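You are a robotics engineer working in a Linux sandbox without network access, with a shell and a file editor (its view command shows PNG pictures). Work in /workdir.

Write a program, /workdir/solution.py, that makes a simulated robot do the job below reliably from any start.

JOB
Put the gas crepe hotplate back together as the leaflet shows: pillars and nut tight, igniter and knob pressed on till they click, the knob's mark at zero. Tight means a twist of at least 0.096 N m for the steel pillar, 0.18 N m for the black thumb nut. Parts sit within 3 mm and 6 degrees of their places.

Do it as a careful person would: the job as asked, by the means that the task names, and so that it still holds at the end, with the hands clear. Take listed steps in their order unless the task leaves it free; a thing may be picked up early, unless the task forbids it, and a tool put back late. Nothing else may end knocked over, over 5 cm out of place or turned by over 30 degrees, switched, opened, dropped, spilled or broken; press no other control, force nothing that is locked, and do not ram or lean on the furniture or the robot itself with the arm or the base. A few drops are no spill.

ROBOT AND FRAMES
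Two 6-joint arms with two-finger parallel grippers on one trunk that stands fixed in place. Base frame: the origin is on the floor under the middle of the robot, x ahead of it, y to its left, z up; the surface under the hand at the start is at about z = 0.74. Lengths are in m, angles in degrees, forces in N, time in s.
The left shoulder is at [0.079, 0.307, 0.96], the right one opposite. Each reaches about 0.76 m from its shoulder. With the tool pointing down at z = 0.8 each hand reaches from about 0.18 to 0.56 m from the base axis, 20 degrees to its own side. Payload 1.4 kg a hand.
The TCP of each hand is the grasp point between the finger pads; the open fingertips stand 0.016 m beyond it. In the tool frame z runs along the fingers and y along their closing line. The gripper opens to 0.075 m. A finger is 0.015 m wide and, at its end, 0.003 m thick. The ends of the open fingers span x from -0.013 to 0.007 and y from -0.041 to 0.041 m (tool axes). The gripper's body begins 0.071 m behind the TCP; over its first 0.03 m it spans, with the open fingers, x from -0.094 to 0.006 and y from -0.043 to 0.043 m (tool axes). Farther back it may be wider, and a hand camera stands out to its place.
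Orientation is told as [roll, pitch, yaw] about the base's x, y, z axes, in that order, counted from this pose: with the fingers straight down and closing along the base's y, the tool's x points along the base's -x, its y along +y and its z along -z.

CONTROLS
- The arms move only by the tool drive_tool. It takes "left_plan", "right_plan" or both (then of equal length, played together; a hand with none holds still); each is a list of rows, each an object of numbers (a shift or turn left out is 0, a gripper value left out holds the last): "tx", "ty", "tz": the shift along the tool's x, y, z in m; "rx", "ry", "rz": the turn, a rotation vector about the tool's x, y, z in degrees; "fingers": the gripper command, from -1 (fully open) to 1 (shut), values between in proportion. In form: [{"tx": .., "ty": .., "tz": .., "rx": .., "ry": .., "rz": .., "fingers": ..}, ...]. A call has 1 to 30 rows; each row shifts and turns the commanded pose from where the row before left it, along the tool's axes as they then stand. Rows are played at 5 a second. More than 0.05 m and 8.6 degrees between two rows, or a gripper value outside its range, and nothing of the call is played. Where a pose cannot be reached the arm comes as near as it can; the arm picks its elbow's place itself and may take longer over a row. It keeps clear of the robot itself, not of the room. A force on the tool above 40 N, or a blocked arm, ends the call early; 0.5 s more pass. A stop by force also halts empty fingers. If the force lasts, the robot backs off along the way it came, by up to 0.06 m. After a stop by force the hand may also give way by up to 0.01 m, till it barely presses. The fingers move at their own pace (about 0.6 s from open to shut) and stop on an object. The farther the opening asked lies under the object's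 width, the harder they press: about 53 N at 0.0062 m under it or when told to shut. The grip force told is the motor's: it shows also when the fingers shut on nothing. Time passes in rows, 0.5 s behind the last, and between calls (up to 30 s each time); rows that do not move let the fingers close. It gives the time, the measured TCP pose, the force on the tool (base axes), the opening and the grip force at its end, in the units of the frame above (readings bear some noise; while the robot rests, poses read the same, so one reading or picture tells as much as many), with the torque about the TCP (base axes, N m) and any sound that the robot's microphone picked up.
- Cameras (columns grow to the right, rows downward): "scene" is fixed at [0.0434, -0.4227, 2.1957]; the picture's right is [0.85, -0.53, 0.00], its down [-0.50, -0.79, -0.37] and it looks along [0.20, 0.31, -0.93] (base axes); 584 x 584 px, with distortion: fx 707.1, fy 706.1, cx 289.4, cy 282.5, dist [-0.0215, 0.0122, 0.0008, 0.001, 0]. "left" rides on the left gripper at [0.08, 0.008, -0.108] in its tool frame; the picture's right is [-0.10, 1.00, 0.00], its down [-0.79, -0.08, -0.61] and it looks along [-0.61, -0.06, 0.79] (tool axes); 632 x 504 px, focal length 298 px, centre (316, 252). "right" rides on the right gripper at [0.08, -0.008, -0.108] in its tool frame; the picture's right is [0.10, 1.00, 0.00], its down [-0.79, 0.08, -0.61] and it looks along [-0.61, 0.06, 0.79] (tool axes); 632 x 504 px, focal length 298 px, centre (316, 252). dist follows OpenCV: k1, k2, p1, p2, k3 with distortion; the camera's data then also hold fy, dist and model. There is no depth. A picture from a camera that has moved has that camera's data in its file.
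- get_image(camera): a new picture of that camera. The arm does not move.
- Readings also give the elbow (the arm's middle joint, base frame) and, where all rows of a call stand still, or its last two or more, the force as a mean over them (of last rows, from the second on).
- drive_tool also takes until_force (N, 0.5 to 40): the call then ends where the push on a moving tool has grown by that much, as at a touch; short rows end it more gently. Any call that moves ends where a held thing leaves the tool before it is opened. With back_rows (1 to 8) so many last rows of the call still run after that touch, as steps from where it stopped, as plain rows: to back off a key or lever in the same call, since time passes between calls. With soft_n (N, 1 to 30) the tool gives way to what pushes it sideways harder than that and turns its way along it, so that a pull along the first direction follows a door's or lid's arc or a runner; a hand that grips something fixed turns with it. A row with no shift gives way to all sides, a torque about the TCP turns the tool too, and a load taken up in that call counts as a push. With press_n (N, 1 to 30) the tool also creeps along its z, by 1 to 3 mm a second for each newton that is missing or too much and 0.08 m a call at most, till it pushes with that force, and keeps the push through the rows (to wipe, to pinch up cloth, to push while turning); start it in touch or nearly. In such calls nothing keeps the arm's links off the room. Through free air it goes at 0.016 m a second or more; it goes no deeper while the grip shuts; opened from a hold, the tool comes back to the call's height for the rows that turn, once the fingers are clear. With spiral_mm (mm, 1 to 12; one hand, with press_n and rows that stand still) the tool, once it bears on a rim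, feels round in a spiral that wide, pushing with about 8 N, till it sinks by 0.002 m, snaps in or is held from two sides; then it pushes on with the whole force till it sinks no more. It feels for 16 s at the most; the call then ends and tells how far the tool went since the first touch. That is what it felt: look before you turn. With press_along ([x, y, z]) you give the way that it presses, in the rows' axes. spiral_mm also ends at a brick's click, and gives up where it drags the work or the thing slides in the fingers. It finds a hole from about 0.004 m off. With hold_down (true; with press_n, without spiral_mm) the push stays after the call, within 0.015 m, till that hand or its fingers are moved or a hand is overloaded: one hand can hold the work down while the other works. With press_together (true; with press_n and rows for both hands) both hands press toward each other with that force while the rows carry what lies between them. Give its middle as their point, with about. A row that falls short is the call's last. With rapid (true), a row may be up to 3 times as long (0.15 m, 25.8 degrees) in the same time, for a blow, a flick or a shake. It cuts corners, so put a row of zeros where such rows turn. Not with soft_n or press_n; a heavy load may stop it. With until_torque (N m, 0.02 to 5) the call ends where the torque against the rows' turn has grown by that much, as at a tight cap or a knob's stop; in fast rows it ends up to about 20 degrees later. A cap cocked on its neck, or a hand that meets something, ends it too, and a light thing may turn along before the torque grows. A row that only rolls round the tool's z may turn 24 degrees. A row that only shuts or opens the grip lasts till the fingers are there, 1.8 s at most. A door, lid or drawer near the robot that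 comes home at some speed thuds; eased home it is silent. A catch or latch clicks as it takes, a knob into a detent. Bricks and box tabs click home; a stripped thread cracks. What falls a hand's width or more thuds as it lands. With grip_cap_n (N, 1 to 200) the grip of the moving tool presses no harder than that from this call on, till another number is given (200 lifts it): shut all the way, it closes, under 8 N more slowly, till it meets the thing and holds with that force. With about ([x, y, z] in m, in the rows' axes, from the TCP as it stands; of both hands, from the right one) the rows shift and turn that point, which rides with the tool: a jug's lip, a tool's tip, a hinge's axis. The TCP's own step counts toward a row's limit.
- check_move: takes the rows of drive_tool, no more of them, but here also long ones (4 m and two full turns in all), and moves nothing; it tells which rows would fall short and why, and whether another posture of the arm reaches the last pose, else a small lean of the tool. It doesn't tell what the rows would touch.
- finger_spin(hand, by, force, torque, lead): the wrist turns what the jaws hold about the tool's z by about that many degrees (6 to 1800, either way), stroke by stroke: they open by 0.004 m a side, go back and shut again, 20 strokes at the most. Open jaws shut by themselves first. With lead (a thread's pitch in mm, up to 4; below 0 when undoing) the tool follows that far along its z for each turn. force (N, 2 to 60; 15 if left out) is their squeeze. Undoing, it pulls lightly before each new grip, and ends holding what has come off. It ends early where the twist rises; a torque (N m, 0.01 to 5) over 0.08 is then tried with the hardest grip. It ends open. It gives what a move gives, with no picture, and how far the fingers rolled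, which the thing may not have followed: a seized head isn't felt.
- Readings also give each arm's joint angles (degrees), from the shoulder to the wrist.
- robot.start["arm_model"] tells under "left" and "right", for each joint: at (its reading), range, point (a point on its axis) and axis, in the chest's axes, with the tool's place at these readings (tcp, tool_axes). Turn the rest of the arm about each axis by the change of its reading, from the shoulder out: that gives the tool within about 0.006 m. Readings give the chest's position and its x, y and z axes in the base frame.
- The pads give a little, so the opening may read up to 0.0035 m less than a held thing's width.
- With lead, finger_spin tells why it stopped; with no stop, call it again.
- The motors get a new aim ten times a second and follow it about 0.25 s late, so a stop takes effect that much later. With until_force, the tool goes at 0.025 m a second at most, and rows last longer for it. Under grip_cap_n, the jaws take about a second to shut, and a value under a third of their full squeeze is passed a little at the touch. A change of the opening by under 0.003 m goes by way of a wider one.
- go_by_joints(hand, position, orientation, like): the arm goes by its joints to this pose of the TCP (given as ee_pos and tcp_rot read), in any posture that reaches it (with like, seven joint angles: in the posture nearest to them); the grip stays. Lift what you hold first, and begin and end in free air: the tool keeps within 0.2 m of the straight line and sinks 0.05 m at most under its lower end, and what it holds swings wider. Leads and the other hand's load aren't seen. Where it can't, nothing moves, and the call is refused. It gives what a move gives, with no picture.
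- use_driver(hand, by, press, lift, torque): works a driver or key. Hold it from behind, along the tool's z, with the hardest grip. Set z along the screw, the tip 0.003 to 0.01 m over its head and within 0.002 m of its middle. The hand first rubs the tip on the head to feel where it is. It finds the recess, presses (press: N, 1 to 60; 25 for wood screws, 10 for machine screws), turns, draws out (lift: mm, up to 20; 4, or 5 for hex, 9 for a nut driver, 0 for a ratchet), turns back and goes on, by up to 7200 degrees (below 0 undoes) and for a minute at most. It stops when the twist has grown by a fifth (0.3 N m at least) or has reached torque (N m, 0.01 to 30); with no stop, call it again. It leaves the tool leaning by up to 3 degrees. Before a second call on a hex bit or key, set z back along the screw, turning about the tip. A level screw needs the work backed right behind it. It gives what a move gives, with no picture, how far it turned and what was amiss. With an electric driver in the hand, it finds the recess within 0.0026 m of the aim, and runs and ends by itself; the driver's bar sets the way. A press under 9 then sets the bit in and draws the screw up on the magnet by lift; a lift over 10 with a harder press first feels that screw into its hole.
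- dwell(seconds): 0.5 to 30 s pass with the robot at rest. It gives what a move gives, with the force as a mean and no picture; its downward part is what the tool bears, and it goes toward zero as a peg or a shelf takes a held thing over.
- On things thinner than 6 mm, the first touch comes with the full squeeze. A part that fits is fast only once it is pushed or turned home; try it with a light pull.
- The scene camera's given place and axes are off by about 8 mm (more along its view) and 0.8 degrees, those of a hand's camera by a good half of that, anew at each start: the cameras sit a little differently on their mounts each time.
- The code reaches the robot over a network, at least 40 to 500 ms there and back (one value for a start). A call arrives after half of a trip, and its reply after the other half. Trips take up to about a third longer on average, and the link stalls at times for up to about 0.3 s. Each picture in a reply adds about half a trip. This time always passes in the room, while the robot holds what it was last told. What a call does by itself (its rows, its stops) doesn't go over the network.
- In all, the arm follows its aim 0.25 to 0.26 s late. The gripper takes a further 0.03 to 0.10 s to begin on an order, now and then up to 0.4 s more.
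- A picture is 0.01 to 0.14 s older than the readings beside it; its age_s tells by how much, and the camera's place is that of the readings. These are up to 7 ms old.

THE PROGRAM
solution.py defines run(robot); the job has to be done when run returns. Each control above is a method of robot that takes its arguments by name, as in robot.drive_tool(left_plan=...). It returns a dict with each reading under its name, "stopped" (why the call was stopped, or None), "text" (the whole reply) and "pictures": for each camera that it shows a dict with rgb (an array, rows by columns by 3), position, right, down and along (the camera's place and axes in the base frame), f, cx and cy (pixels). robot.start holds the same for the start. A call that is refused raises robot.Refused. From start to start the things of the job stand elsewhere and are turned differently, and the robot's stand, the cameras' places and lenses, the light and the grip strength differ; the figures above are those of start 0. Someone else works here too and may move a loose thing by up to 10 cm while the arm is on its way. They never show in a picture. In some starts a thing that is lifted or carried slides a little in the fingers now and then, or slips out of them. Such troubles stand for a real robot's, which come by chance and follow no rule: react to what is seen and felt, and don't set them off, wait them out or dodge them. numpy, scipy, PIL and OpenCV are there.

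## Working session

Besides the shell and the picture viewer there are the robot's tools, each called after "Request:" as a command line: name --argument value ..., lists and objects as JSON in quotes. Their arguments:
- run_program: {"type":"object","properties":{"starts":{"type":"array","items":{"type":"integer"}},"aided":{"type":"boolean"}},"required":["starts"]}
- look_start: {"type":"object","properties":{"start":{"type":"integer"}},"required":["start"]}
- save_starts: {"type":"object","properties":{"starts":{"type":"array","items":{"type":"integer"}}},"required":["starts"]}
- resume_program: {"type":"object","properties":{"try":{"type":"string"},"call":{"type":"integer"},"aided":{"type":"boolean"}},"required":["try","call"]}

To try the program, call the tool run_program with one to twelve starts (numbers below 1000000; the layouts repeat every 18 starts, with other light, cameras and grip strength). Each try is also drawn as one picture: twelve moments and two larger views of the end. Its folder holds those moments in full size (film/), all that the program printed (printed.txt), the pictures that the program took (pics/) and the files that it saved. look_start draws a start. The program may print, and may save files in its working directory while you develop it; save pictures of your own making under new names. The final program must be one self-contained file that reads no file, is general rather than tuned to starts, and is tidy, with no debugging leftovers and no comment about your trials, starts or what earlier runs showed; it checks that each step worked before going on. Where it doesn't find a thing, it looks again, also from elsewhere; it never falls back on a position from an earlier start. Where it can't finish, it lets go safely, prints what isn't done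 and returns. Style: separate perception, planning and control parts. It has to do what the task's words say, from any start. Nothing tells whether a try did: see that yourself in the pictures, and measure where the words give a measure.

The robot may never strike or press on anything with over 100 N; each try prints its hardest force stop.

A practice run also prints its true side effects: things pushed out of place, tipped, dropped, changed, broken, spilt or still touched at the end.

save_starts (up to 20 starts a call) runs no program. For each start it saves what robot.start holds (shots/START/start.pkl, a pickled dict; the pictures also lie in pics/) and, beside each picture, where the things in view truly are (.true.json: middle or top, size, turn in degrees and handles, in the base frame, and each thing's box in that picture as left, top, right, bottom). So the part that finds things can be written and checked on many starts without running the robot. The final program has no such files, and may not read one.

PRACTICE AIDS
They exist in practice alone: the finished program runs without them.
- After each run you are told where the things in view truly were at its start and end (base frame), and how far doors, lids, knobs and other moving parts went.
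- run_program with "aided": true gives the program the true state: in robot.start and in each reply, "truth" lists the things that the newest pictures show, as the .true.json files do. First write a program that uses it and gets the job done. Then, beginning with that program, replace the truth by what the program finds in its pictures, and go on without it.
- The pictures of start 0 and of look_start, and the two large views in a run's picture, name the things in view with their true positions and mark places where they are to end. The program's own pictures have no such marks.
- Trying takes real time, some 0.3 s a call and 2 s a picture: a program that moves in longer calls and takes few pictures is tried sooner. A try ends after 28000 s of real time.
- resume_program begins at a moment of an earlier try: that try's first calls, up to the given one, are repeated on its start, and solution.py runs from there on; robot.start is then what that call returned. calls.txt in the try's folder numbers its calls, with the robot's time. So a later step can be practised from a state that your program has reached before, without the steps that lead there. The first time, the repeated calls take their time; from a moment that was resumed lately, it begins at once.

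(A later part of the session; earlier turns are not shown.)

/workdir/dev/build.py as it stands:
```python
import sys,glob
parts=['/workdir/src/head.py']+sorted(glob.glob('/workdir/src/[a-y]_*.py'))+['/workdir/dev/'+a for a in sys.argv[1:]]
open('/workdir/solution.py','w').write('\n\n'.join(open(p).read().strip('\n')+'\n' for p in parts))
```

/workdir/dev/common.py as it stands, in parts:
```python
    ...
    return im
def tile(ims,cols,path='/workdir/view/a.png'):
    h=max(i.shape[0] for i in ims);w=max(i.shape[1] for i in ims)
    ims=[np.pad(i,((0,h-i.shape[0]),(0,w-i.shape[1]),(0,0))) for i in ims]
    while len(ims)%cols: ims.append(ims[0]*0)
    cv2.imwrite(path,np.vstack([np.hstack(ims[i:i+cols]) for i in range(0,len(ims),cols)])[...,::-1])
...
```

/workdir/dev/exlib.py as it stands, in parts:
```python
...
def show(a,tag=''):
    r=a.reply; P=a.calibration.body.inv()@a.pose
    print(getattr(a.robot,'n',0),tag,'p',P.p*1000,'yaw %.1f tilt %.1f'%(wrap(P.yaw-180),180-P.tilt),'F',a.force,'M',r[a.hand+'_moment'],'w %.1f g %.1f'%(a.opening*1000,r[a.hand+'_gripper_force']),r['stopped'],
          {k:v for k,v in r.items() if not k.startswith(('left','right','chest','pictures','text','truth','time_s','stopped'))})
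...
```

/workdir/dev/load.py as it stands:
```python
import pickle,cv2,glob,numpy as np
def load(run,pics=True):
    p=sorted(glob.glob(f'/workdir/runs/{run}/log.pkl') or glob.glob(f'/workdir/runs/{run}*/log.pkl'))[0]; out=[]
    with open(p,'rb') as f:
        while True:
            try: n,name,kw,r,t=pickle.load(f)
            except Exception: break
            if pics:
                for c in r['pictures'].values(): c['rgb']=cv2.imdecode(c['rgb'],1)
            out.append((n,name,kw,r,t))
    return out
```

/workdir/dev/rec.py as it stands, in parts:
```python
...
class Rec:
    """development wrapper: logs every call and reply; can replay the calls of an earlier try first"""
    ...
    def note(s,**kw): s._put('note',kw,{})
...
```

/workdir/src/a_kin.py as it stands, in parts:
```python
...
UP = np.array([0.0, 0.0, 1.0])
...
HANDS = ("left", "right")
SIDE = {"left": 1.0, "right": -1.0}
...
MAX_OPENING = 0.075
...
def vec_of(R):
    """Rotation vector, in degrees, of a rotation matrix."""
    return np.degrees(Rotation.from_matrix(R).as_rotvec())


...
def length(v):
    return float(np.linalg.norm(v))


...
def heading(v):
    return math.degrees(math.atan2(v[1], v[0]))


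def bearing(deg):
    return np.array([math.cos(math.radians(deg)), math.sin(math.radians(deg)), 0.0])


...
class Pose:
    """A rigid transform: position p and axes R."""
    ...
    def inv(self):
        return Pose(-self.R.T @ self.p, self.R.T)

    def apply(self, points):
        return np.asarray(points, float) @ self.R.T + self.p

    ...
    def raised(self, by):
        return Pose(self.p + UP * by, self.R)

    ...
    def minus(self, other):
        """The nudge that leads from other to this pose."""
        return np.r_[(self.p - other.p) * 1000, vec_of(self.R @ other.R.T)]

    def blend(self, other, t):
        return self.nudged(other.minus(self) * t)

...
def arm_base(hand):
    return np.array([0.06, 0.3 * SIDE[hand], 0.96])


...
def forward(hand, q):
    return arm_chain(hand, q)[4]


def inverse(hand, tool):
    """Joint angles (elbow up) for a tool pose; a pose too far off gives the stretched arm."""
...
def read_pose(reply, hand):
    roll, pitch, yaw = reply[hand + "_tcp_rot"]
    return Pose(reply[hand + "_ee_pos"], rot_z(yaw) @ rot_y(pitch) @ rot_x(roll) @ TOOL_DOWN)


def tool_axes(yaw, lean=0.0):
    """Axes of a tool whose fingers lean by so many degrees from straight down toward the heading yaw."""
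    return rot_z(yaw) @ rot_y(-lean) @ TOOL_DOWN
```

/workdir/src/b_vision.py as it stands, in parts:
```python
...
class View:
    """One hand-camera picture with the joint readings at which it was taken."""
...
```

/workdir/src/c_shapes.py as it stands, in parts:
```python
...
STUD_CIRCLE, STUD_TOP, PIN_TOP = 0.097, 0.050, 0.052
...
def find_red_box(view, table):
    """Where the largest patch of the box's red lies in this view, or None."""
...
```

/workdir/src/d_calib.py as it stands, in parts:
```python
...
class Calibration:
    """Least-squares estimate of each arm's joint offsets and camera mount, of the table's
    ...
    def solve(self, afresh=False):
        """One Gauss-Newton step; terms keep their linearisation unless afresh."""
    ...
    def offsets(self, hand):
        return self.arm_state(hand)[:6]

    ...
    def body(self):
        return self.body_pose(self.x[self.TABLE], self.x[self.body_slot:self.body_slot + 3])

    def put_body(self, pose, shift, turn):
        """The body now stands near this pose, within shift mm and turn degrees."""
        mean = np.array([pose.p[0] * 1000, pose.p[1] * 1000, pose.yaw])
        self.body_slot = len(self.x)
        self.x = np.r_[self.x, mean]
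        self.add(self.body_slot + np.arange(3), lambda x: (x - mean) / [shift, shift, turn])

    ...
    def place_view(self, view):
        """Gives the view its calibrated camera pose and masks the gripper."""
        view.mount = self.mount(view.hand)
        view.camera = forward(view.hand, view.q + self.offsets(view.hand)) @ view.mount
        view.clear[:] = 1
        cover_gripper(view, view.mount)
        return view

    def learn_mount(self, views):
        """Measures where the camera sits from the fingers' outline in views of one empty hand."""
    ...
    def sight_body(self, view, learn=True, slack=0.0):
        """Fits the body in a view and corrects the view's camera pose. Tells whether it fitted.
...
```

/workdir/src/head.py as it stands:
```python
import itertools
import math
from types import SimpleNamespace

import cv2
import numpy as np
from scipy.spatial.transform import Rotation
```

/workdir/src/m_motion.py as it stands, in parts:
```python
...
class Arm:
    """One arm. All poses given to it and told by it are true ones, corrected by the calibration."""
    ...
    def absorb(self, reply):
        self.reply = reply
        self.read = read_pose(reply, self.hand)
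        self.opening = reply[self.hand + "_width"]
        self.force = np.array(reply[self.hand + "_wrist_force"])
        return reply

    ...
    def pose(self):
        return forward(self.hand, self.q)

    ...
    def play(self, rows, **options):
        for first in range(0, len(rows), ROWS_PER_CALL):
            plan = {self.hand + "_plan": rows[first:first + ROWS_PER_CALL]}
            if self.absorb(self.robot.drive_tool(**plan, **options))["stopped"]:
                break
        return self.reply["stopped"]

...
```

```bash
cd /workdir; head -20 runs/007_start0/printed.txt | cut -c1-200; tail -5 runs/007_start0/calls.txt; python3 - <<'E'
import sys; sys.path.insert(0,'dev')
from load import load
L=load('007_start0',False); print(L[-1][0], L[-1][4]-L[0][4])
E
```

```text
left 5 [-0.47  0.2   0.07 -1.13 -0.93 -2.32  5.16  0.56 -5.22  0.06  0.3   0.08] [432.59  67.06 740.2 ] -2.360072753559507
28 grip p [-196.33  472.31   54.7 ] yaw 53.7 tilt 0.2 F [2.6 3.  0.8] M [0.07, 0.07, 0.05] w 17.1 g 25.9 None {}
38 above p [-49.81  84.06 115.32] yaw -21.8 tilt 0.2 F [-5.5  3.  -3.3] M [-0.07, -0.08, -0.04] w 17.1 g 25.3 None {}
True
44 above p [-48.45  84.31 109.32] yaw -21.9 tilt 0.1 F [ 2.7 -1.1 -1.5] M [0.05, 0.09, 0.02] w 17.1 g 26.0 None {}
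rest [ 2.57 -2.46  6.77 -0.21 -0.83 -0.08] [ 6.1 -0.9 -1.5]
rest [ 2.17 -2.06  6.26 -0.17 -0.74 -0.08] [ 0.4 -1.  -0.1]
rest [ 2.07 -2.06  6.26 -0.13 -0.65 -0.08] [ 0.7  0.2 -0.2]
rest [ 2.07 -2.06  6.26 -0.13 -0.65 -0.08] [ 0.3  0.1 -0.9]
rest [ 2.47 -1.75  6.15 -0.13 -0.65 -0.08] [ 0.4 -0.8 -1.2]
(0, 0) False at [-1.47  0.63  0.7   0.21  0.18  0.01]
  down [ 1.34 -0.54 -2.66 -0.11 -0.34  0.02] [ 0.2  0.1 -0.4] [([0.383, 0.152, 0.826], 0, -125.0)]
  more [ 1.03 -0.14 -6.56 -0.07 -0.24  0.02] [-0.3 -0.3 -1.4] [-0.91, 0.35, -0.51] [([0.383, 0.152, 0.822], 0, -125.0)]
  up [-0.37 -0.86 -2.    0.24  0.28 -0.09]
(0, 0.0015) False at [ 1.33 -0.1  -0.79  0.08  0.12  0.11]
  down [ 1.02 -0.7  -3.49  0.04  0.03  0.01] [-0.2 -0.3  1.6] [([0.383, 0.153, 0.825], 0, -125.0)]
  more [ 0.51 -1.5  -9.88 -0.11  0.2   0.01] [ 0.3  0.9 -1.5] [-0.71, 0.36, -0.17] [([0.383, 0.152, 0.818], 0, -125.0)]
  up [-0.79 -1.11 -5.32  0.08  0.66 -0.08]
(0, -0.0015) False at [ 0.87 -0.5   1.72 -0.09 -0.02 -0.29]
  down [ 0.85 -0.5  -4.47 -0.04 -0.15 -0.28] [ 0.4 -1.  -0.7] [([0.383, 0.151, 0.824], 0, -125.0)]
120 133.9 s drive_tool
121 136.0 s drive_tool
122 139.5 s drive_tool
123 141.6 s drive_tool
124 141.8 s get_image
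124 156.17232465744019
```

```bash
cd /workdir; cat > dev/exC.py <<'E'
def run(robot):
    robot=Rec(robot); C=Calibration(); h='left' if robot.start['truth'][0]['centre'][1]<.1 else 'right'
    a=Arm(robot,h,C); s=SIDE[h]
    P0=Pose([.46,s*.14,.9],tool_axes(-s*20,10)); q0=inverse(h,P0)
    r=robot.go_by_joints(hand=h,position=list(P0.p),orientation=[0,-10,-s*20]); a.absorb(r)
    aim=[P0]
    def go(qs,**kw):
        rows=[]
        for q in qs:
            P=forward(h,q); st=aim[0].inv()@P; aim[0]=P
            rows.append(dict(zip(("tx","ty","tz","rx","ry","rz"),map(float,np.r_[st.p,vec_of(st.R)]))))
        a.play(rows,**kw); robot.note(qa=qs[-1],q=a.q,miss=a.pose.minus(aim[0]),tag=tag)
    sg=np.array([1,1,-1,1,1,1.])
    tag='tri'
    for x in np.r_[np.arange(.2,1.3,.2),np.arange(1,-1.3,-.2),np.arange(-1,1.3,.2)]: go([q0+sg*x])
    rng=np.random.default_rng(0)
    for name,amps in (('none',[0,0]),('d12',np.linspace(.9,.15,12)),('d20',np.linspace(.9,.15,20)),('d8',np.linspace(.8,.2,8)),('dd',np.repeat(np.linspace(.8,.15,12),2))):
        for k in range(6):
            q=q0+rng.normal(size=6)*1.5; tag=name
            sign=(-1.)**np.arange(len(amps)) if name!='dd' else (-1.)**(np.arange(len(amps))//2)
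            go([q]+[q+sg*m*x for m,x in zip(amps,sign)]+[q])
    for k in range(2):
        for name,amp in (('desc',0),('descd',.35)):
            tag='pre'; go([q0]+[q0+sg*m*(-1)**i for i,m in enumerate(np.linspace(.9,.15,12))]+[q0]); tag=name
            for z in range(5):
                go([inverse(h,P0.raised(-.003*z-.00075*(i+1)))+sg*amp*(-1)**i for i in range(4)]+[inverse(h,P0.raised(-.003*z-.003))])
E
python3 dev/build.py rec.py exlib.py exC.py; python3 -c "import solution"
```

```text
(no output)
```

Request:
run_program --starts '[0,5,1,3]' --aided true

```text
start 0: the program crashed; ended at 105 s after 56 calls; force stops 0; side effects: none; picture: runs/008_start0/film.png
truly, at the start (base frame, m): hotplate body middle [0.408, 0.067, 0.787], turned -92.0 degrees; blue drip shield middle [0.512, -0.169, 0.749], turned -88.0 degrees; copper sleeve middle [0.634, -0.005, 0.75], turned 78.0 degrees; star burner middle [0.448, -0.4, 0.751], turned -59.0 degrees; brass flame cap middle [0.327, -0.124, 0.748], turned -176.0 degrees; brass flame cap middle [0.38, -0.264, 0.748], turned -52.0 degrees; brass flame cap middle [0.258, -0.313, 0.748], turned -155.0 degrees; brass flame cap middle [0.378, -0.134, 0.748], turned 66.0 degrees; brass flame cap middle [0.244, -0.243, 0.748], turned -178.0 degrees; brass flame cap middle [0.274, -0.131, 0.748], turned 90.0 degrees; baking plate middle [0.479, 0.351, 0.762], turned -86.0 degrees; steel pillar middle [0.257, 0.546, 0.774], turned -48.0 degrees; steel pillar middle [0.315, 0.428, 0.749], turned 110.0 degrees; steel pillar middle [0.227, 0.395, 0.786], turned 112.0 degrees; white igniter middle [0.242, 0.283, 0.769], turned -87.0 degrees; black thumb nut middle [0.581, -0.318, 0.748], turned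 -3.0 degrees
truly, at the end (base frame, m): hotplate body middle [0.408, 0.067, 0.787], turned -92.0 degrees; blue drip shield middle [0.512, -0.169, 0.749], turned -88.0 degrees; copper sleeve middle [0.634, -0.005, 0.75], turned 78.0 degrees; star burner middle [0.448, -0.4, 0.751], turned -59.0 degrees; brass flame cap middle [0.327, -0.124, 0.748], turned -176.0 degrees; brass flame cap middle [0.38, -0.264, 0.748], turned -52.0 degrees; brass flame cap middle [0.258, -0.313, 0.748], turned -155.0 degrees; brass flame cap middle [0.378, -0.134, 0.748], turned 66.0 degrees; brass flame cap middle [0.244, -0.243, 0.748], turned -178.0 degrees; brass flame cap middle [0.274, -0.131, 0.748], turned 90.0 degrees; baking plate middle [0.479, 0.351, 0.762], turned -86.0 degrees; steel pillar middle [0.257, 0.546, 0.774], turned -48.0 degrees; steel pillar middle [0.315, 0.428, 0.749], turned 110.0 degrees; steel pillar middle [0.227, 0.395, 0.786], turned 112.0 degrees; white igniter middle [0.242, 0.283, 0.769], turned -87.0 degrees; black thumb nut middle [0.581, -0.318, 0.748], turned -3.0 degrees
Traceback (most recent call last):
  File "solution.py", line 886, in run
    go([q]+[q+sg*m*x for m,x in zip(amps,sign)]+[q])
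    ~~^^^^^^^^^^^^^^^^^^^^^^^^^^^^^^^^^^^^^^^^^^^^^^
  File "solution.py", line 877, in go
    a.play(rows,**kw); robot.note(qa=qs[-1],q=a.q,miss=a.pose.minus(aim[0]),tag=tag)
    ~~~~~~^^^^^^^^^^^
  File "solution.py", line 763, in play
    if self.absorb(self.robot.drive_tool(**plan, **options))["stopped"]:
                   ~~~~~~~~~~~~~~~~~~~~~^^^^^^^^^^^^^^^^^^^
  File "solution.py", line 824, in g
    try: r=f(**kw)
           ~^^^^^^
Refused: row 1 steps farther than a row can; nothing moved

start 5: the program crashed; ended at 100 s after 56 calls; force stops 0; side effects: none; picture: runs/008_start5/film.png
truly, at the start (base frame, m): hotplate body middle [0.385, 0.135, 0.787], turned -91.0 degrees; blue drip shield middle [0.472, -0.145, 0.749], turned -91.0 degrees; copper sleeve middle [0.258, -0.132, 0.75], turned -68.0 degrees; star burner middle [0.3, -0.245, 0.751], turned -78.0 degrees; brass flame cap middle [0.317, -0.052, 0.748], turned -103.0 degrees; brass flame cap middle [0.231, -0.07, 0.748], turned 90.0 degrees; brass flame cap middle [0.587, -0.026, 0.748], turned 171.0 degrees; brass flame cap middle [0.627, -0.28, 0.748], turned -103.0 degrees; baking plate middle [0.415, 0.465, 0.762], turned -92.0 degrees; steel pillar middle [0.163, 0.553, 0.774], turned 150.0 degrees; steel pillar middle [0.181, 0.476, 0.774], turned 82.0 degrees; steel pillar middle [0.264, 0.452, 0.774], turned -4.0 degrees; white igniter middle [0.19, 0.339, 0.769], turned -179.0 degrees; black thumb nut middle [0.451, -0.293, 0.748], turned -99.0 degrees; gas knob middle [0.266, 0.299, 0.751], turned 176.0 degrees; peg board middle [0.222, 0.46, 0.75], turned -90.0 degrees
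truly, at the end (base frame, m): hotplate body middle [0.385, 0.135, 0.787], turned -91.0 degrees; blue drip shield middle [0.472, -0.145, 0.749], turned -91.0 degrees; copper sleeve middle [0.258, -0.132, 0.75], turned -68.0 degrees; star burner middle [0.3, -0.245, 0.751], turned -78.0 degrees; brass flame cap middle [0.317, -0.052, 0.748], turned -103.0 degrees; brass flame cap middle [0.231, -0.07, 0.748], turned 90.0 degrees; brass flame cap middle [0.587, -0.026, 0.748], turned 171.0 degrees; brass flame cap middle [0.627, -0.28, 0.748], turned -103.0 degrees; baking plate middle [0.415, 0.465, 0.762], turned -92.0 degrees; steel pillar middle [0.163, 0.553, 0.774], turned 150.0 degrees; steel pillar middle [0.181, 0.476, 0.774], turned 82.0 degrees; steel pillar middle [0.264, 0.452, 0.774], turned -4.0 degrees; white igniter middle [0.19, 0.339, 0.769], turned -179.0 degrees; black thumb nut middle [0.451, -0.293, 0.748], turned -99.0 degrees; gas knob middle [0.266, 0.299, 0.751], turned 176.0 degrees; peg board middle [0.222, 0.46, 0.75], turned -90.0 degrees
Traceback (most recent call last):
  File "solution.py", line 886, in run
    go([q]+[q+sg*m*x for m,x in zip(amps,sign)]+[q])
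    ~~^^^^^^^^^^^^^^^^^^^^^^^^^^^^^^^^^^^^^^^^^^^^^^
  File "solution.py", line 877, in go
    a.play(rows,**kw); robot.note(qa=qs[-1],q=a.q,miss=a.pose.minus(aim[0]),tag=tag)
    ~~~~~~^^^^^^^^^^^
  File "solution.py", line 763, in play
    if self.absorb(self.robot.drive_tool(**plan, **options))["stopped"]:
                   ~~~~~~~~~~~~~~~~~~~~~^^^^^^^^^^^^^^^^^^^
  File "solution.py", line 824, in g
    try: r=f(**kw)
           ~^^^^^^
Refused: row 1 steps farther than a row can; nothing moved

start 1: the program crashed; ended at 101 s after 56 calls; force stops 0; side effects: none; picture: runs/008_start1/film.png
truly, at the start (base frame, m): hotplate body middle [0.425, 0.175, 0.787], turned -90.0 degrees; blue drip shield middle [0.49, -0.07, 0.749], turned -94.0 degrees; copper sleeve middle [0.684, -0.225, 0.75], turned -142.0 degrees; star burner middle [0.386, -0.28, 0.751], turned -160.0 degrees; brass flame cap middle [0.228, 0.061, 0.748], turned 123.0 degrees; brass flame cap middle [0.357, 0.021, 0.748], turned -142.0 degrees; brass flame cap middle [0.335, -0.163, 0.748], turned 95.0 degrees; brass flame cap middle [0.207, 0.005, 0.748], turned -65.0 degrees; brass flame cap middle [0.336, -0.08, 0.748], turned -179.0 degrees; brass flame cap middle [0.295, -0.027, 0.748], turned 7.0 degrees; baking plate middle [0.486, 0.461, 0.762], turned -90.0 degrees; steel pillar middle [0.289, 0.638, 0.774], turned 165.0 degrees; steel pillar middle [0.217, 0.522, 0.774], turned 101.0 degrees; steel pillar middle [0.257, 0.505, 0.786], turned -70.0 degrees; white igniter middle [0.337, 0.483, 0.769], turned 72.0 degrees; black thumb nut middle [0.699, 0.031, 0.748], turned 82.0 degrees
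truly, at the end (base frame, m): hotplate body middle [0.425, 0.175, 0.787], turned -90.0 degrees; blue drip shield middle [0.49, -0.07, 0.749], turned -94.0 degrees; copper sleeve middle [0.684, -0.225, 0.75], turned -142.0 degrees; star burner middle [0.386, -0.28, 0.751], turned -160.0 degrees; brass flame cap middle [0.228, 0.061, 0.748], turned 123.0 degrees; brass flame cap middle [0.357, 0.021, 0.748], turned -142.0 degrees; brass flame cap middle [0.335, -0.163, 0.748], turned 95.0 degrees; brass flame cap middle [0.207, 0.005, 0.748], turned -65.0 degrees; brass flame cap middle [0.336, -0.08, 0.748], turned -179.0 degrees; brass flame cap middle [0.295, -0.027, 0.748], turned 7.0 degrees; baking plate middle [0.486, 0.461, 0.762], turned -90.0 degrees; steel pillar middle [0.289, 0.638, 0.774], turned 165.0 degrees; steel pillar middle [0.217, 0.522, 0.774], turned 101.0 degrees; steel pillar middle [0.257, 0.505, 0.786], turned -70.0 degrees; white igniter middle [0.337, 0.483, 0.769], turned 72.0 degrees; black thumb nut middle [0.699, 0.031, 0.748], turned 82.0 degrees
Traceback (most recent call last):
  File "solution.py", line 886, in run
    go([q]+[q+sg*m*x for m,x in zip(amps,sign)]+[q])
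    ~~^^^^^^^^^^^^^^^^^^^^^^^^^^^^^^^^^^^^^^^^^^^^^^
  File "solution.py", line 877, in go
    a.play(rows,**kw); robot.note(qa=qs[-1],q=a.q,miss=a.pose.minus(aim[0]),tag=tag)
    ~~~~~~^^^^^^^^^^^
  File "solution.py", line 763, in play
    if self.absorb(self.robot.drive_tool(**plan, **options))["stopped"]:
                   ~~~~~~~~~~~~~~~~~~~~~^^^^^^^^^^^^^^^^^^^
  File "solution.py", line 824, in g
    try: r=f(**kw)
           ~^^^^^^
Refused: row 1 steps farther than a row can; nothing moved

start 3: the program crashed; ended at 105 s after 56 calls; force stops 0; side effects: none; picture: runs/008_start3/film.png
truly, at the start (base frame, m): hotplate body middle [0.525, 0.025, 0.787], turned -90.0 degrees; blue drip shield middle [0.602, -0.2, 0.749], turned 12.0 degrees; copper sleeve middle [0.751, -0.057, 0.75], turned 139.0 degrees; star burner middle [0.407, -0.415, 0.751], turned -24.0 degrees; brass flame cap middle [0.373, -0.128, 0.748], turned -80.0 degrees; brass flame cap middle [0.428, -0.174, 0.748], turned -16.0 degrees; brass flame cap middle [0.331, -0.079, 0.748], turned 110.0 degrees; brass flame cap middle [0.326, 0.013, 0.748], turned -114.0 degrees; brass flame cap middle [0.37, -0.272, 0.748], turned 145.0 degrees; brass flame cap middle [0.533, -0.368, 0.748], turned -129.0 degrees; baking plate middle [0.58, 0.352, 0.762], turned -95.0 degrees; steel pillar middle [0.361, 0.482, 0.774], turned 173.0 degrees; steel pillar middle [0.416, 0.388, 0.774], turned -92.0 degrees; steel pillar middle [0.31, 0.365, 0.774], turned -78.0 degrees; white igniter middle [0.314, 0.269, 0.748], turned -86.0 degrees; black thumb nut middle [0.74, -0.237, 0.748], turned 23.0 degrees
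truly, at the end (base frame, m): hotplate body middle [0.525, 0.025, 0.787], turned -90.0 degrees; blue drip shield middle [0.602, -0.2, 0.749], turned 12.0 degrees; copper sleeve middle [0.751, -0.057, 0.75], turned 139.0 degrees; star burner middle [0.407, -0.415, 0.751], turned -24.0 degrees; brass flame cap middle [0.373, -0.128, 0.748], turned -80.0 degrees; brass flame cap middle [0.428, -0.174, 0.748], turned -16.0 degrees; brass flame cap middle [0.331, -0.079, 0.748], turned 110.0 degrees; brass flame cap middle [0.326, 0.013, 0.748], turned -114.0 degrees; brass flame cap middle [0.37, -0.272, 0.748], turned 145.0 degrees; brass flame cap middle [0.533, -0.368, 0.748], turned -129.0 degrees; baking plate middle [0.58, 0.352, 0.762], turned -95.0 degrees; steel pillar middle [0.361, 0.482, 0.774], turned 173.0 degrees; steel pillar middle [0.416, 0.388, 0.774], turned -92.0 degrees; steel pillar middle [0.31, 0.365, 0.774], turned -78.0 degrees; white igniter middle [0.314, 0.269, 0.748], turned -86.0 degrees; black thumb nut middle [0.74, -0.237, 0.748], turned 23.0 degrees
Traceback (most recent call last):
  File "solution.py", line 886, in run
    go([q]+[q+sg*m*x for m,x in zip(amps,sign)]+[q])
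    ~~^^^^^^^^^^^^^^^^^^^^^^^^^^^^^^^^^^^^^^^^^^^^^^
  File "solution.py", line 877, in go
    a.play(rows,**kw); robot.note(qa=qs[-1],q=a.q,miss=a.pose.minus(aim[0]),tag=tag)
    ~~~~~~^^^^^^^^^^^
  File "solution.py", line 763, in play
    if self.absorb(self.robot.drive_tool(**plan, **options))["stopped"]:
                   ~~~~~~~~~~~~~~~~~~~~~^^^^^^^^^^^^^^^^^^^
  File "solution.py", line 824, in g
    try: r=f(**kw)
           ~^^^^^^
Refused: row 1 steps farther than a row can; nothing moved
```

```bash
cd /workdir/dev; cat > t3.py <<'E'
from common import *
np.set_printoptions(precision=2,suppress=True,linewidth=200)
import matplotlib; matplotlib.use('Agg'); import matplotlib.pyplot as plt
fig,ax=plt.subplots(4,6,figsize=(18,11))
for j,s in enumerate((0,5,1,3)):
    L=load(f'008_start{s}',False); N=[kw for n,name,kw,r,t in L if name=='note']
    print(s,'wall',L[0][4]%10000,L[-1][4]-L[0][4])
    T=[k for k in N if k['tag']=='tri']; qa=np.array([k['qa'] for k in T]); q=np.array([k['q'] for k in T])
    for i in range(6): ax[j,i].plot(qa[:,i]-qa[:,i].mean(),q[:,i]-qa[:,i].mean(),'.-'); ax[j,i].plot([-1,1],[-1,1],'k:'); ax[j,i].grid()
    for tag in ('none','d12','d20','d8','dd'):
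        M=np.array([k['miss'] for k in N if k['tag']==tag]); D=np.array([k['q']-k['qa'] for k in N if k['tag']==tag])
        if len(M): print(' ',tag,len(M),'mean',M.mean(0),'sd',M.std(0),'jsd',D.std(0))
plt.tight_layout(); plt.savefig('/workdir/view/a.png',dpi=80)
E
python3 t3.py
```

```text
Traceback (most recent call last):
  File "/workdir/dev/t3.py", line 3, in <module>
    import matplotlib; matplotlib.use('Agg'); import matplotlib.pyplot as plt
    ^^^^^^^^^^^^^^^^^
ModuleNotFoundError: No module named 'matplotlib'
```

View /workdir/view/a.png

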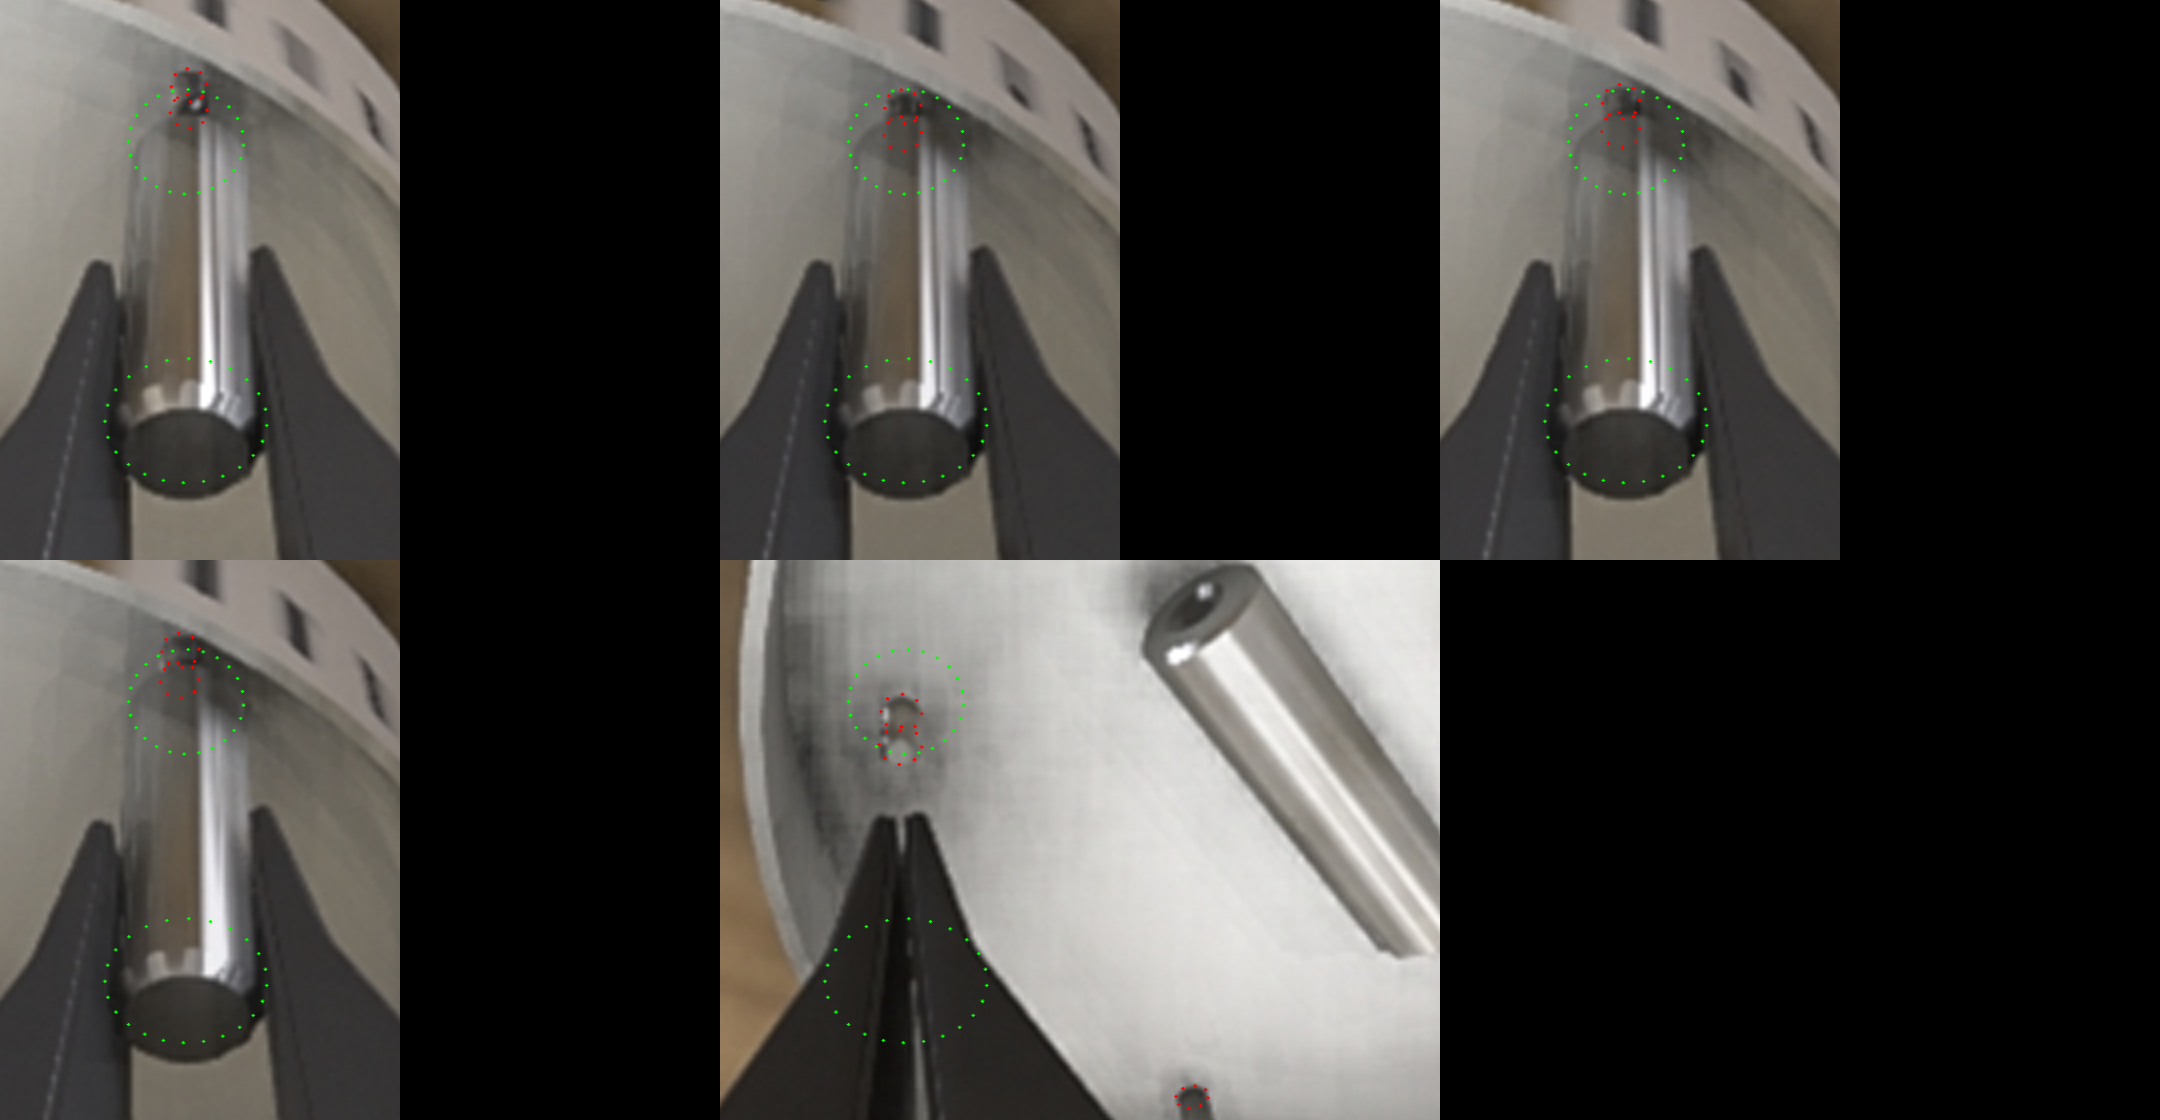

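```bash
cd /workdir/dev; cat >> common.py <<'E'
def plot(curves,xr,yr,size=200):
    im=np.full((size,size,3),255,np.uint8); f=lambda x,y:np.c_[(np.array(x)-xr[0])/(xr[1]-xr[0])*size,(yr[1]-np.array(y))/(yr[1]-yr[0])*size].astype(np.int32)
    cv2.rectangle(im,(0,0),(size-1,size-1),(0,0,0))
    for x,y,c in curves: cv2.polylines(im,[f(x,y)],False,c,1,cv2.LINE_AA)
    return im
E
cat > t3.py <<'E'
from common import *
np.set_printoptions(precision=2,suppress=True,linewidth=200)
ims=[]
for j,s in enumerate((0,5,1,3)):
    L=load(f'008_start{s}',False); N=[kw for n,name,kw,r,t in L if name=='note']
    print(s,'wall',L[0][4]%10000,L[-1][4]-L[0][4])
    T=[k for k in N if k['tag']=='tri']; qa=np.array([k['qa'] for k in T]); q=np.array([k['q'] for k in T])
    for i in range(6): m=qa[:,i].mean(); ims.append(plot([(qa[:,i]-m,q[:,i]-m,(255,0,0)),([-2,2],[-2,2],(150,150,150))],(-1.5,1.5),(-1.5,1.5)))
    for tag in ('none','d12','d20','d8','dd'):
        M=np.array([k['miss'] for k in N if k['tag']==tag]); D=np.array([k['q']-k['qa'] for k in N if k['tag']==tag])
        if len(M): print(' ',tag,len(M),'mean',M.mean(0),'sd',M.std(0),'jsd',D.std(0))
tile(ims,6)
E
python3 t3.py
```

```text
0 wall 4119.835097312927 108.92256999015808
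  none 6 mean [-0.66  0.79 -0.86  0.12  0.14  0.02] sd [0.91 1.37 3.18 0.24 0.48 0.2 ] jsd [0.17 0.53 0.29 0.26 0.12 0.16]
  d12 6 mean [-0.58  0.39 -0.34  0.04  0.04  0.08] sd [0.29 0.53 1.08 0.08 0.12 0.08] jsd [0.06 0.1  0.1  0.09 0.08 0.08]
  d20 6 mean [-0.98 -0.01  0.31  0.05 -0.06  0.07] sd [0.37 0.58 0.81 0.06 0.04 0.13] jsd [0.07 0.07 0.22 0.17 0.07 0.18]
  d8 6 mean [-0.71  0.1  -0.6   0.02 -0.15 -0.01] sd [0.34 0.35 0.55 0.06 0.07 0.14] jsd [0.05 0.13 0.22 0.14 0.05 0.12]
5 wall 4119.257783412933 100.39594054222107
  none 6 mean [-0.97 -1.24 -1.82 -0.08  0.32 -0.14] sd [1.02 1.63 3.83 0.21 0.54 0.15] jsd [0.22 0.44 0.45 0.46 0.16 0.15]
  d12 6 mean [-0.73  0.16 -0.24 -0.02  0.01  0.01] sd [0.34 0.5  1.04 0.1  0.08 0.07] jsd [0.06 0.09 0.23 0.23 0.11 0.06]
  d20 6 mean [-0.78 -0.44 -0.21 -0.04  0.01 -0.09] sd [0.33 0.64 1.32 0.07 0.13 0.09] jsd [0.07 0.12 0.15 0.19 0.03 0.13]
  d8 6 mean [-0.61 -0.05 -0.83 -0.06 -0.08 -0.03] sd [0.5  0.26 0.81 0.1  0.07 0.07] jsd [0.07 0.06 0.21 0.2  0.1  0.12]
1 wall 4120.1258227825165 101.98669147491455
  none 6 mean [-0.24 -0.6  -1.32 -0.1   0.2  -0.03] sd [1.39 1.69 3.   0.28 0.52 0.19] jsd [0.18 0.46 0.18 0.2  0.15 0.13]
  d12 6 mean [-0.78 -0.12  0.05 -0.    0.02 -0.04] sd [0.37 0.44 0.7  0.06 0.06 0.06] jsd [0.05 0.06 0.17 0.11 0.06 0.03]
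  d20 6 mean [-1.07  0.08 -0.16  0.02 -0.06  0.03] sd [0.49 0.6  0.72 0.05 0.17 0.04] jsd [0.07 0.15 0.15 0.09 0.07 0.08]
  d8 6 mean [-0.51 -0.05 -0.66  0.   -0.13 -0.02] sd [0.48 0.27 1.08 0.09 0.17 0.12] jsd [0.03 0.16 0.15 0.12 0.04 0.1 ]
3 wall 4121.29629945755 104.13983035087585
  none 6 mean [ 0.28  0.42 -0.66  0.15  0.19  0.08] sd [1.22 1.43 2.76 0.17 0.51 0.27] jsd [0.18 0.5  0.5  0.39 0.17 0.21]
  d12 6 mean [-0.48  0.07 -0.4   0.    0.07  0.02] sd [0.62 0.65 1.36 0.1  0.2  0.09] jsd [0.1  0.14 0.33 0.29 0.11 0.14]
  d20 6 mean [-0.72  0.15 -0.53  0.01  0.07  0.12] sd [0.43 0.56 0.65 0.11 0.11 0.11] jsd [0.07 0.1  0.21 0.12 0.12 0.13]
  d8 6 mean [-0.81 -0.12 -0.71 -0.01 -0.03 -0.06] sd [0.51 0.38 0.41 0.16 0.12 0.1 ] jsd [0.07 0.08 0.22 0.2  0.17 0.12]
```

View /workdir/view/a.png

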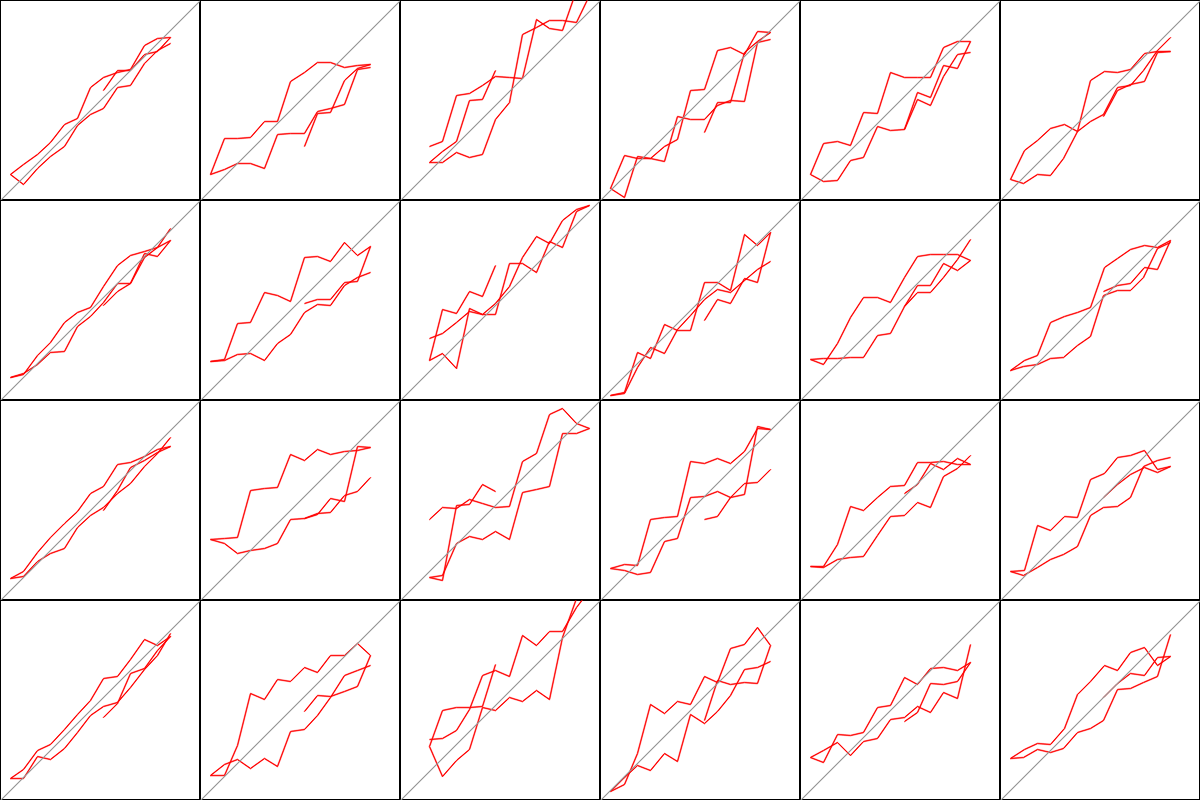

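```bash
cd /workdir; cat > src/m_motion.py <<'E'
# ======================================================================================
# Control: moving the arms
# ======================================================================================

ROW_SHIFT, ROW_TURN, ROWS_PER_CALL = 0.045, 8.0, 30
ROW_KEYS = ("tx", "ty", "tz", "rx", "ry", "rz")
DITHER = np.array([0.3, 0.8, -0.7, 0.6, 0.6, 0.5])


def fingers_for(opening):
    return float(np.clip(1 - 2 * opening / MAX_OPENING, -1, 1))


class Arm:
    """One arm. All poses given to it and told by it are true ones, corrected by the calibration.

    The joints stick within a few tenths of a degree of their aim. A fading dither leaves them in
    the middle of that play, where the readings also tell where the aim is."""

    def __init__(self, robot, hand, calibration):
        self.robot, self.hand, self.calibration = robot, hand, calibration
        self.absorb(robot.start)
        self.aim = self.read

    def absorb(self, reply):
        self.reply = reply
        self.read = read_pose(reply, self.hand)
        self.opening = reply[self.hand + "_width"]
        self.force = np.array(reply.get(self.hand + "_mean force", reply[self.hand + "_wrist_force"]))
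        return reply

    def true_joints(self, reading):
        return inverse(self.hand, reading) + self.calibration.offsets(self.hand)

    def reading_at(self, q):
        return forward(self.hand, q - self.calibration.offsets(self.hand))

    @property
    def q(self):
        return self.true_joints(self.read)

    @property
    def pose(self):
        return forward(self.hand, self.q)

    def rows(self, joints, shift=ROW_SHIFT, turn=ROW_TURN):
        """Rows that lead the aim through these joint angles; the aim is taken to follow them."""
        rows, q = [], self.true_joints(self.aim)
        for goal in joints:
            for count in itertools.count(1):
                chain = [self.aim] + [self.reading_at(q + (goal - q) * (k + 1) / count) for k in range(count)]
                steps = [a.inv() @ b for a, b in zip(chain, chain[1:])]
                if all(length(step.p) <= shift and length(vec_of(step.R)) <= turn for step in steps):
                    break
            rows += [dict(zip(ROW_KEYS, map(float, np.r_[step.p, vec_of(step.R)]))) for step in steps]
            self.aim, q = chain[-1], goal
        return rows

    def play(self, rows, **options):
        for first in range(0, len(rows), ROWS_PER_CALL):
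            plan = {self.hand + "_plan": rows[first:first + ROWS_PER_CALL]}
            if self.absorb(self.robot.drive_tool(**plan, **options))["stopped"]:
                self.aim = self.read
                break
        return self.reply["stopped"]

    def joints(self, poses):
        return [inverse(self.hand, pose) for pose in poses]

    def move(self, *poses, opening=None, shift=ROW_SHIFT, turn=ROW_TURN, rest=0, **options):
        rows = self.rows(self.joints(poses), shift, turn) + [{} for _ in range(rest)]
        if opening is not None:
            rows[0]["fingers"] = fingers_for(opening)
        return self.play(rows, **options)

    def line(self, goal, step=0.02):
        start = forward(self.hand, self.true_joints(self.aim))
        count = max(1, math.ceil(length(goal.p - start.p) / step))
        return [start.blend(goal, (k + 1) / count) for k in range(count)]

    def settle(self, *poses, within=0.8, tries=3):
        """Moves in free air through these poses and brings the tool exactly to the last."""
        goal, joints = poses[-1], self.joints(poses)
        for _ in range(tries):
            fading = [joints[-1] + DITHER * size * (-1) ** k for k, size in enumerate(np.linspace(1, 0.25, 8))]
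            if self.play(self.rows(joints + fading + joints[-1:])):
                return False
            self.aim, joints = self.read, joints[-1:]
            miss = goal.minus(self.pose)
            if length(miss * [1, 1, 0.5, 1, 1, 0.5]) < within:
                return True
        return False

    def creep(self, goal, step=0.001, shake=0.6, rest=0, **options):
        """A slow straight move; a steady dither keeps the joints from sticking."""
        joints = self.joints(self.line(goal, step))
        shaken = [q + DITHER * shake * (-1) ** k for k, q in enumerate(joints)]
        return self.play(self.rows(shaken + joints[-1:]) + [{} for _ in range(rest)], **options)

    def set_fingers(self, opening, **options):
        return self.play([{"fingers": fingers_for(opening)}], **options)

    def picture(self):
        view = View(self.robot.get_image(camera=self.hand)["pictures"][self.hand], self.hand, self.opening)
        return self.calibration.place_view(view)
E
cat >> dev/exlib.py <<'E'
def restore(path,hands=('left',),count=5):
    """calibration from the first pictures of an earlier log"""
    V={h:[] for h in HANDS}
    with open(path,'rb') as f:
        while True:
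            try: n,name,kw,r,t=pickle.load(f)
            except Exception: break
            if name=='get_image':
                h=kw['camera']; p=r['pictures'][h]; p['rgb']=cv2.imdecode(p['rgb'],1); V[h].append(View(p,h,.075))
    C=Calibration(); first=True
    for h in hands:
        C.learn_mount(V[h][:count])
        if first: C.put_body(Pose(find_red_box(V[h][0],C.table)+[.145,0,0]),15,6); first=False
        for v in V[h][:count]: C.place_view(v); C.sight_body(v); C.solve(True)
    return C
def near(a,name,p=None):
    p=a.pose.p if p is None else p
    t=min([t for t in a.reply['truth'] if name in t['name']],key=lambda t:length(np.array(t['centre'])-p),default=None)
    return t and (t['centre'],t['tilt'],t['yaw'])
E
cat > dev/exB.py <<'E'
def run(robot):
    C=restore('/workdir/runs/006_start0/log.pkl')
    robot=Rec(robot); a=Arm(robot,'left',C)
    S=C.body.apply(bearing(120)*STUD_CIRCLE+UP*.04); az=heading(S-arm_base('left'))
    a.picture()
    def G(yaw,z=0): R=tool_axes(az+yaw); return Pose(S+UP*(.055+z)+R@[.0025 if first else 0,0,0],R)
    first=True
    a.move(G(0,-.002),rest=2); show(a,'seat'); print(near(a,'pillar'))
    a.set_fingers(.03); first=False; print(near(a,'pillar'))
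    for k in range(7):
        a.move(*[G(y,.002) for y in np.linspace(0 if k==0 else -100,100,9)],turn=8.5)
        a.set_fingers(0,grip_cap_n=10)
        for y in (50,0,-50,-100):
            a.move(*[G(yy,-.004) for yy in np.linspace(y+50,y,8)[1:]],rest=2); print(k,y,near(a,'pillar'),'z %.1f'%((a.pose.p-S)[2]*1000-55),a.force,a.reply['left_moment'],a.reply['left_gripper_force'],a.reply['stopped'],a.reply.get('sound'))
        a.set_fingers(.03)
    a.move(G(-100,.06)); a.picture()
E
python3 dev/build.py rec.py exlib.py exB.py; python3 -c "import solution"
```

```text
(no output)
```

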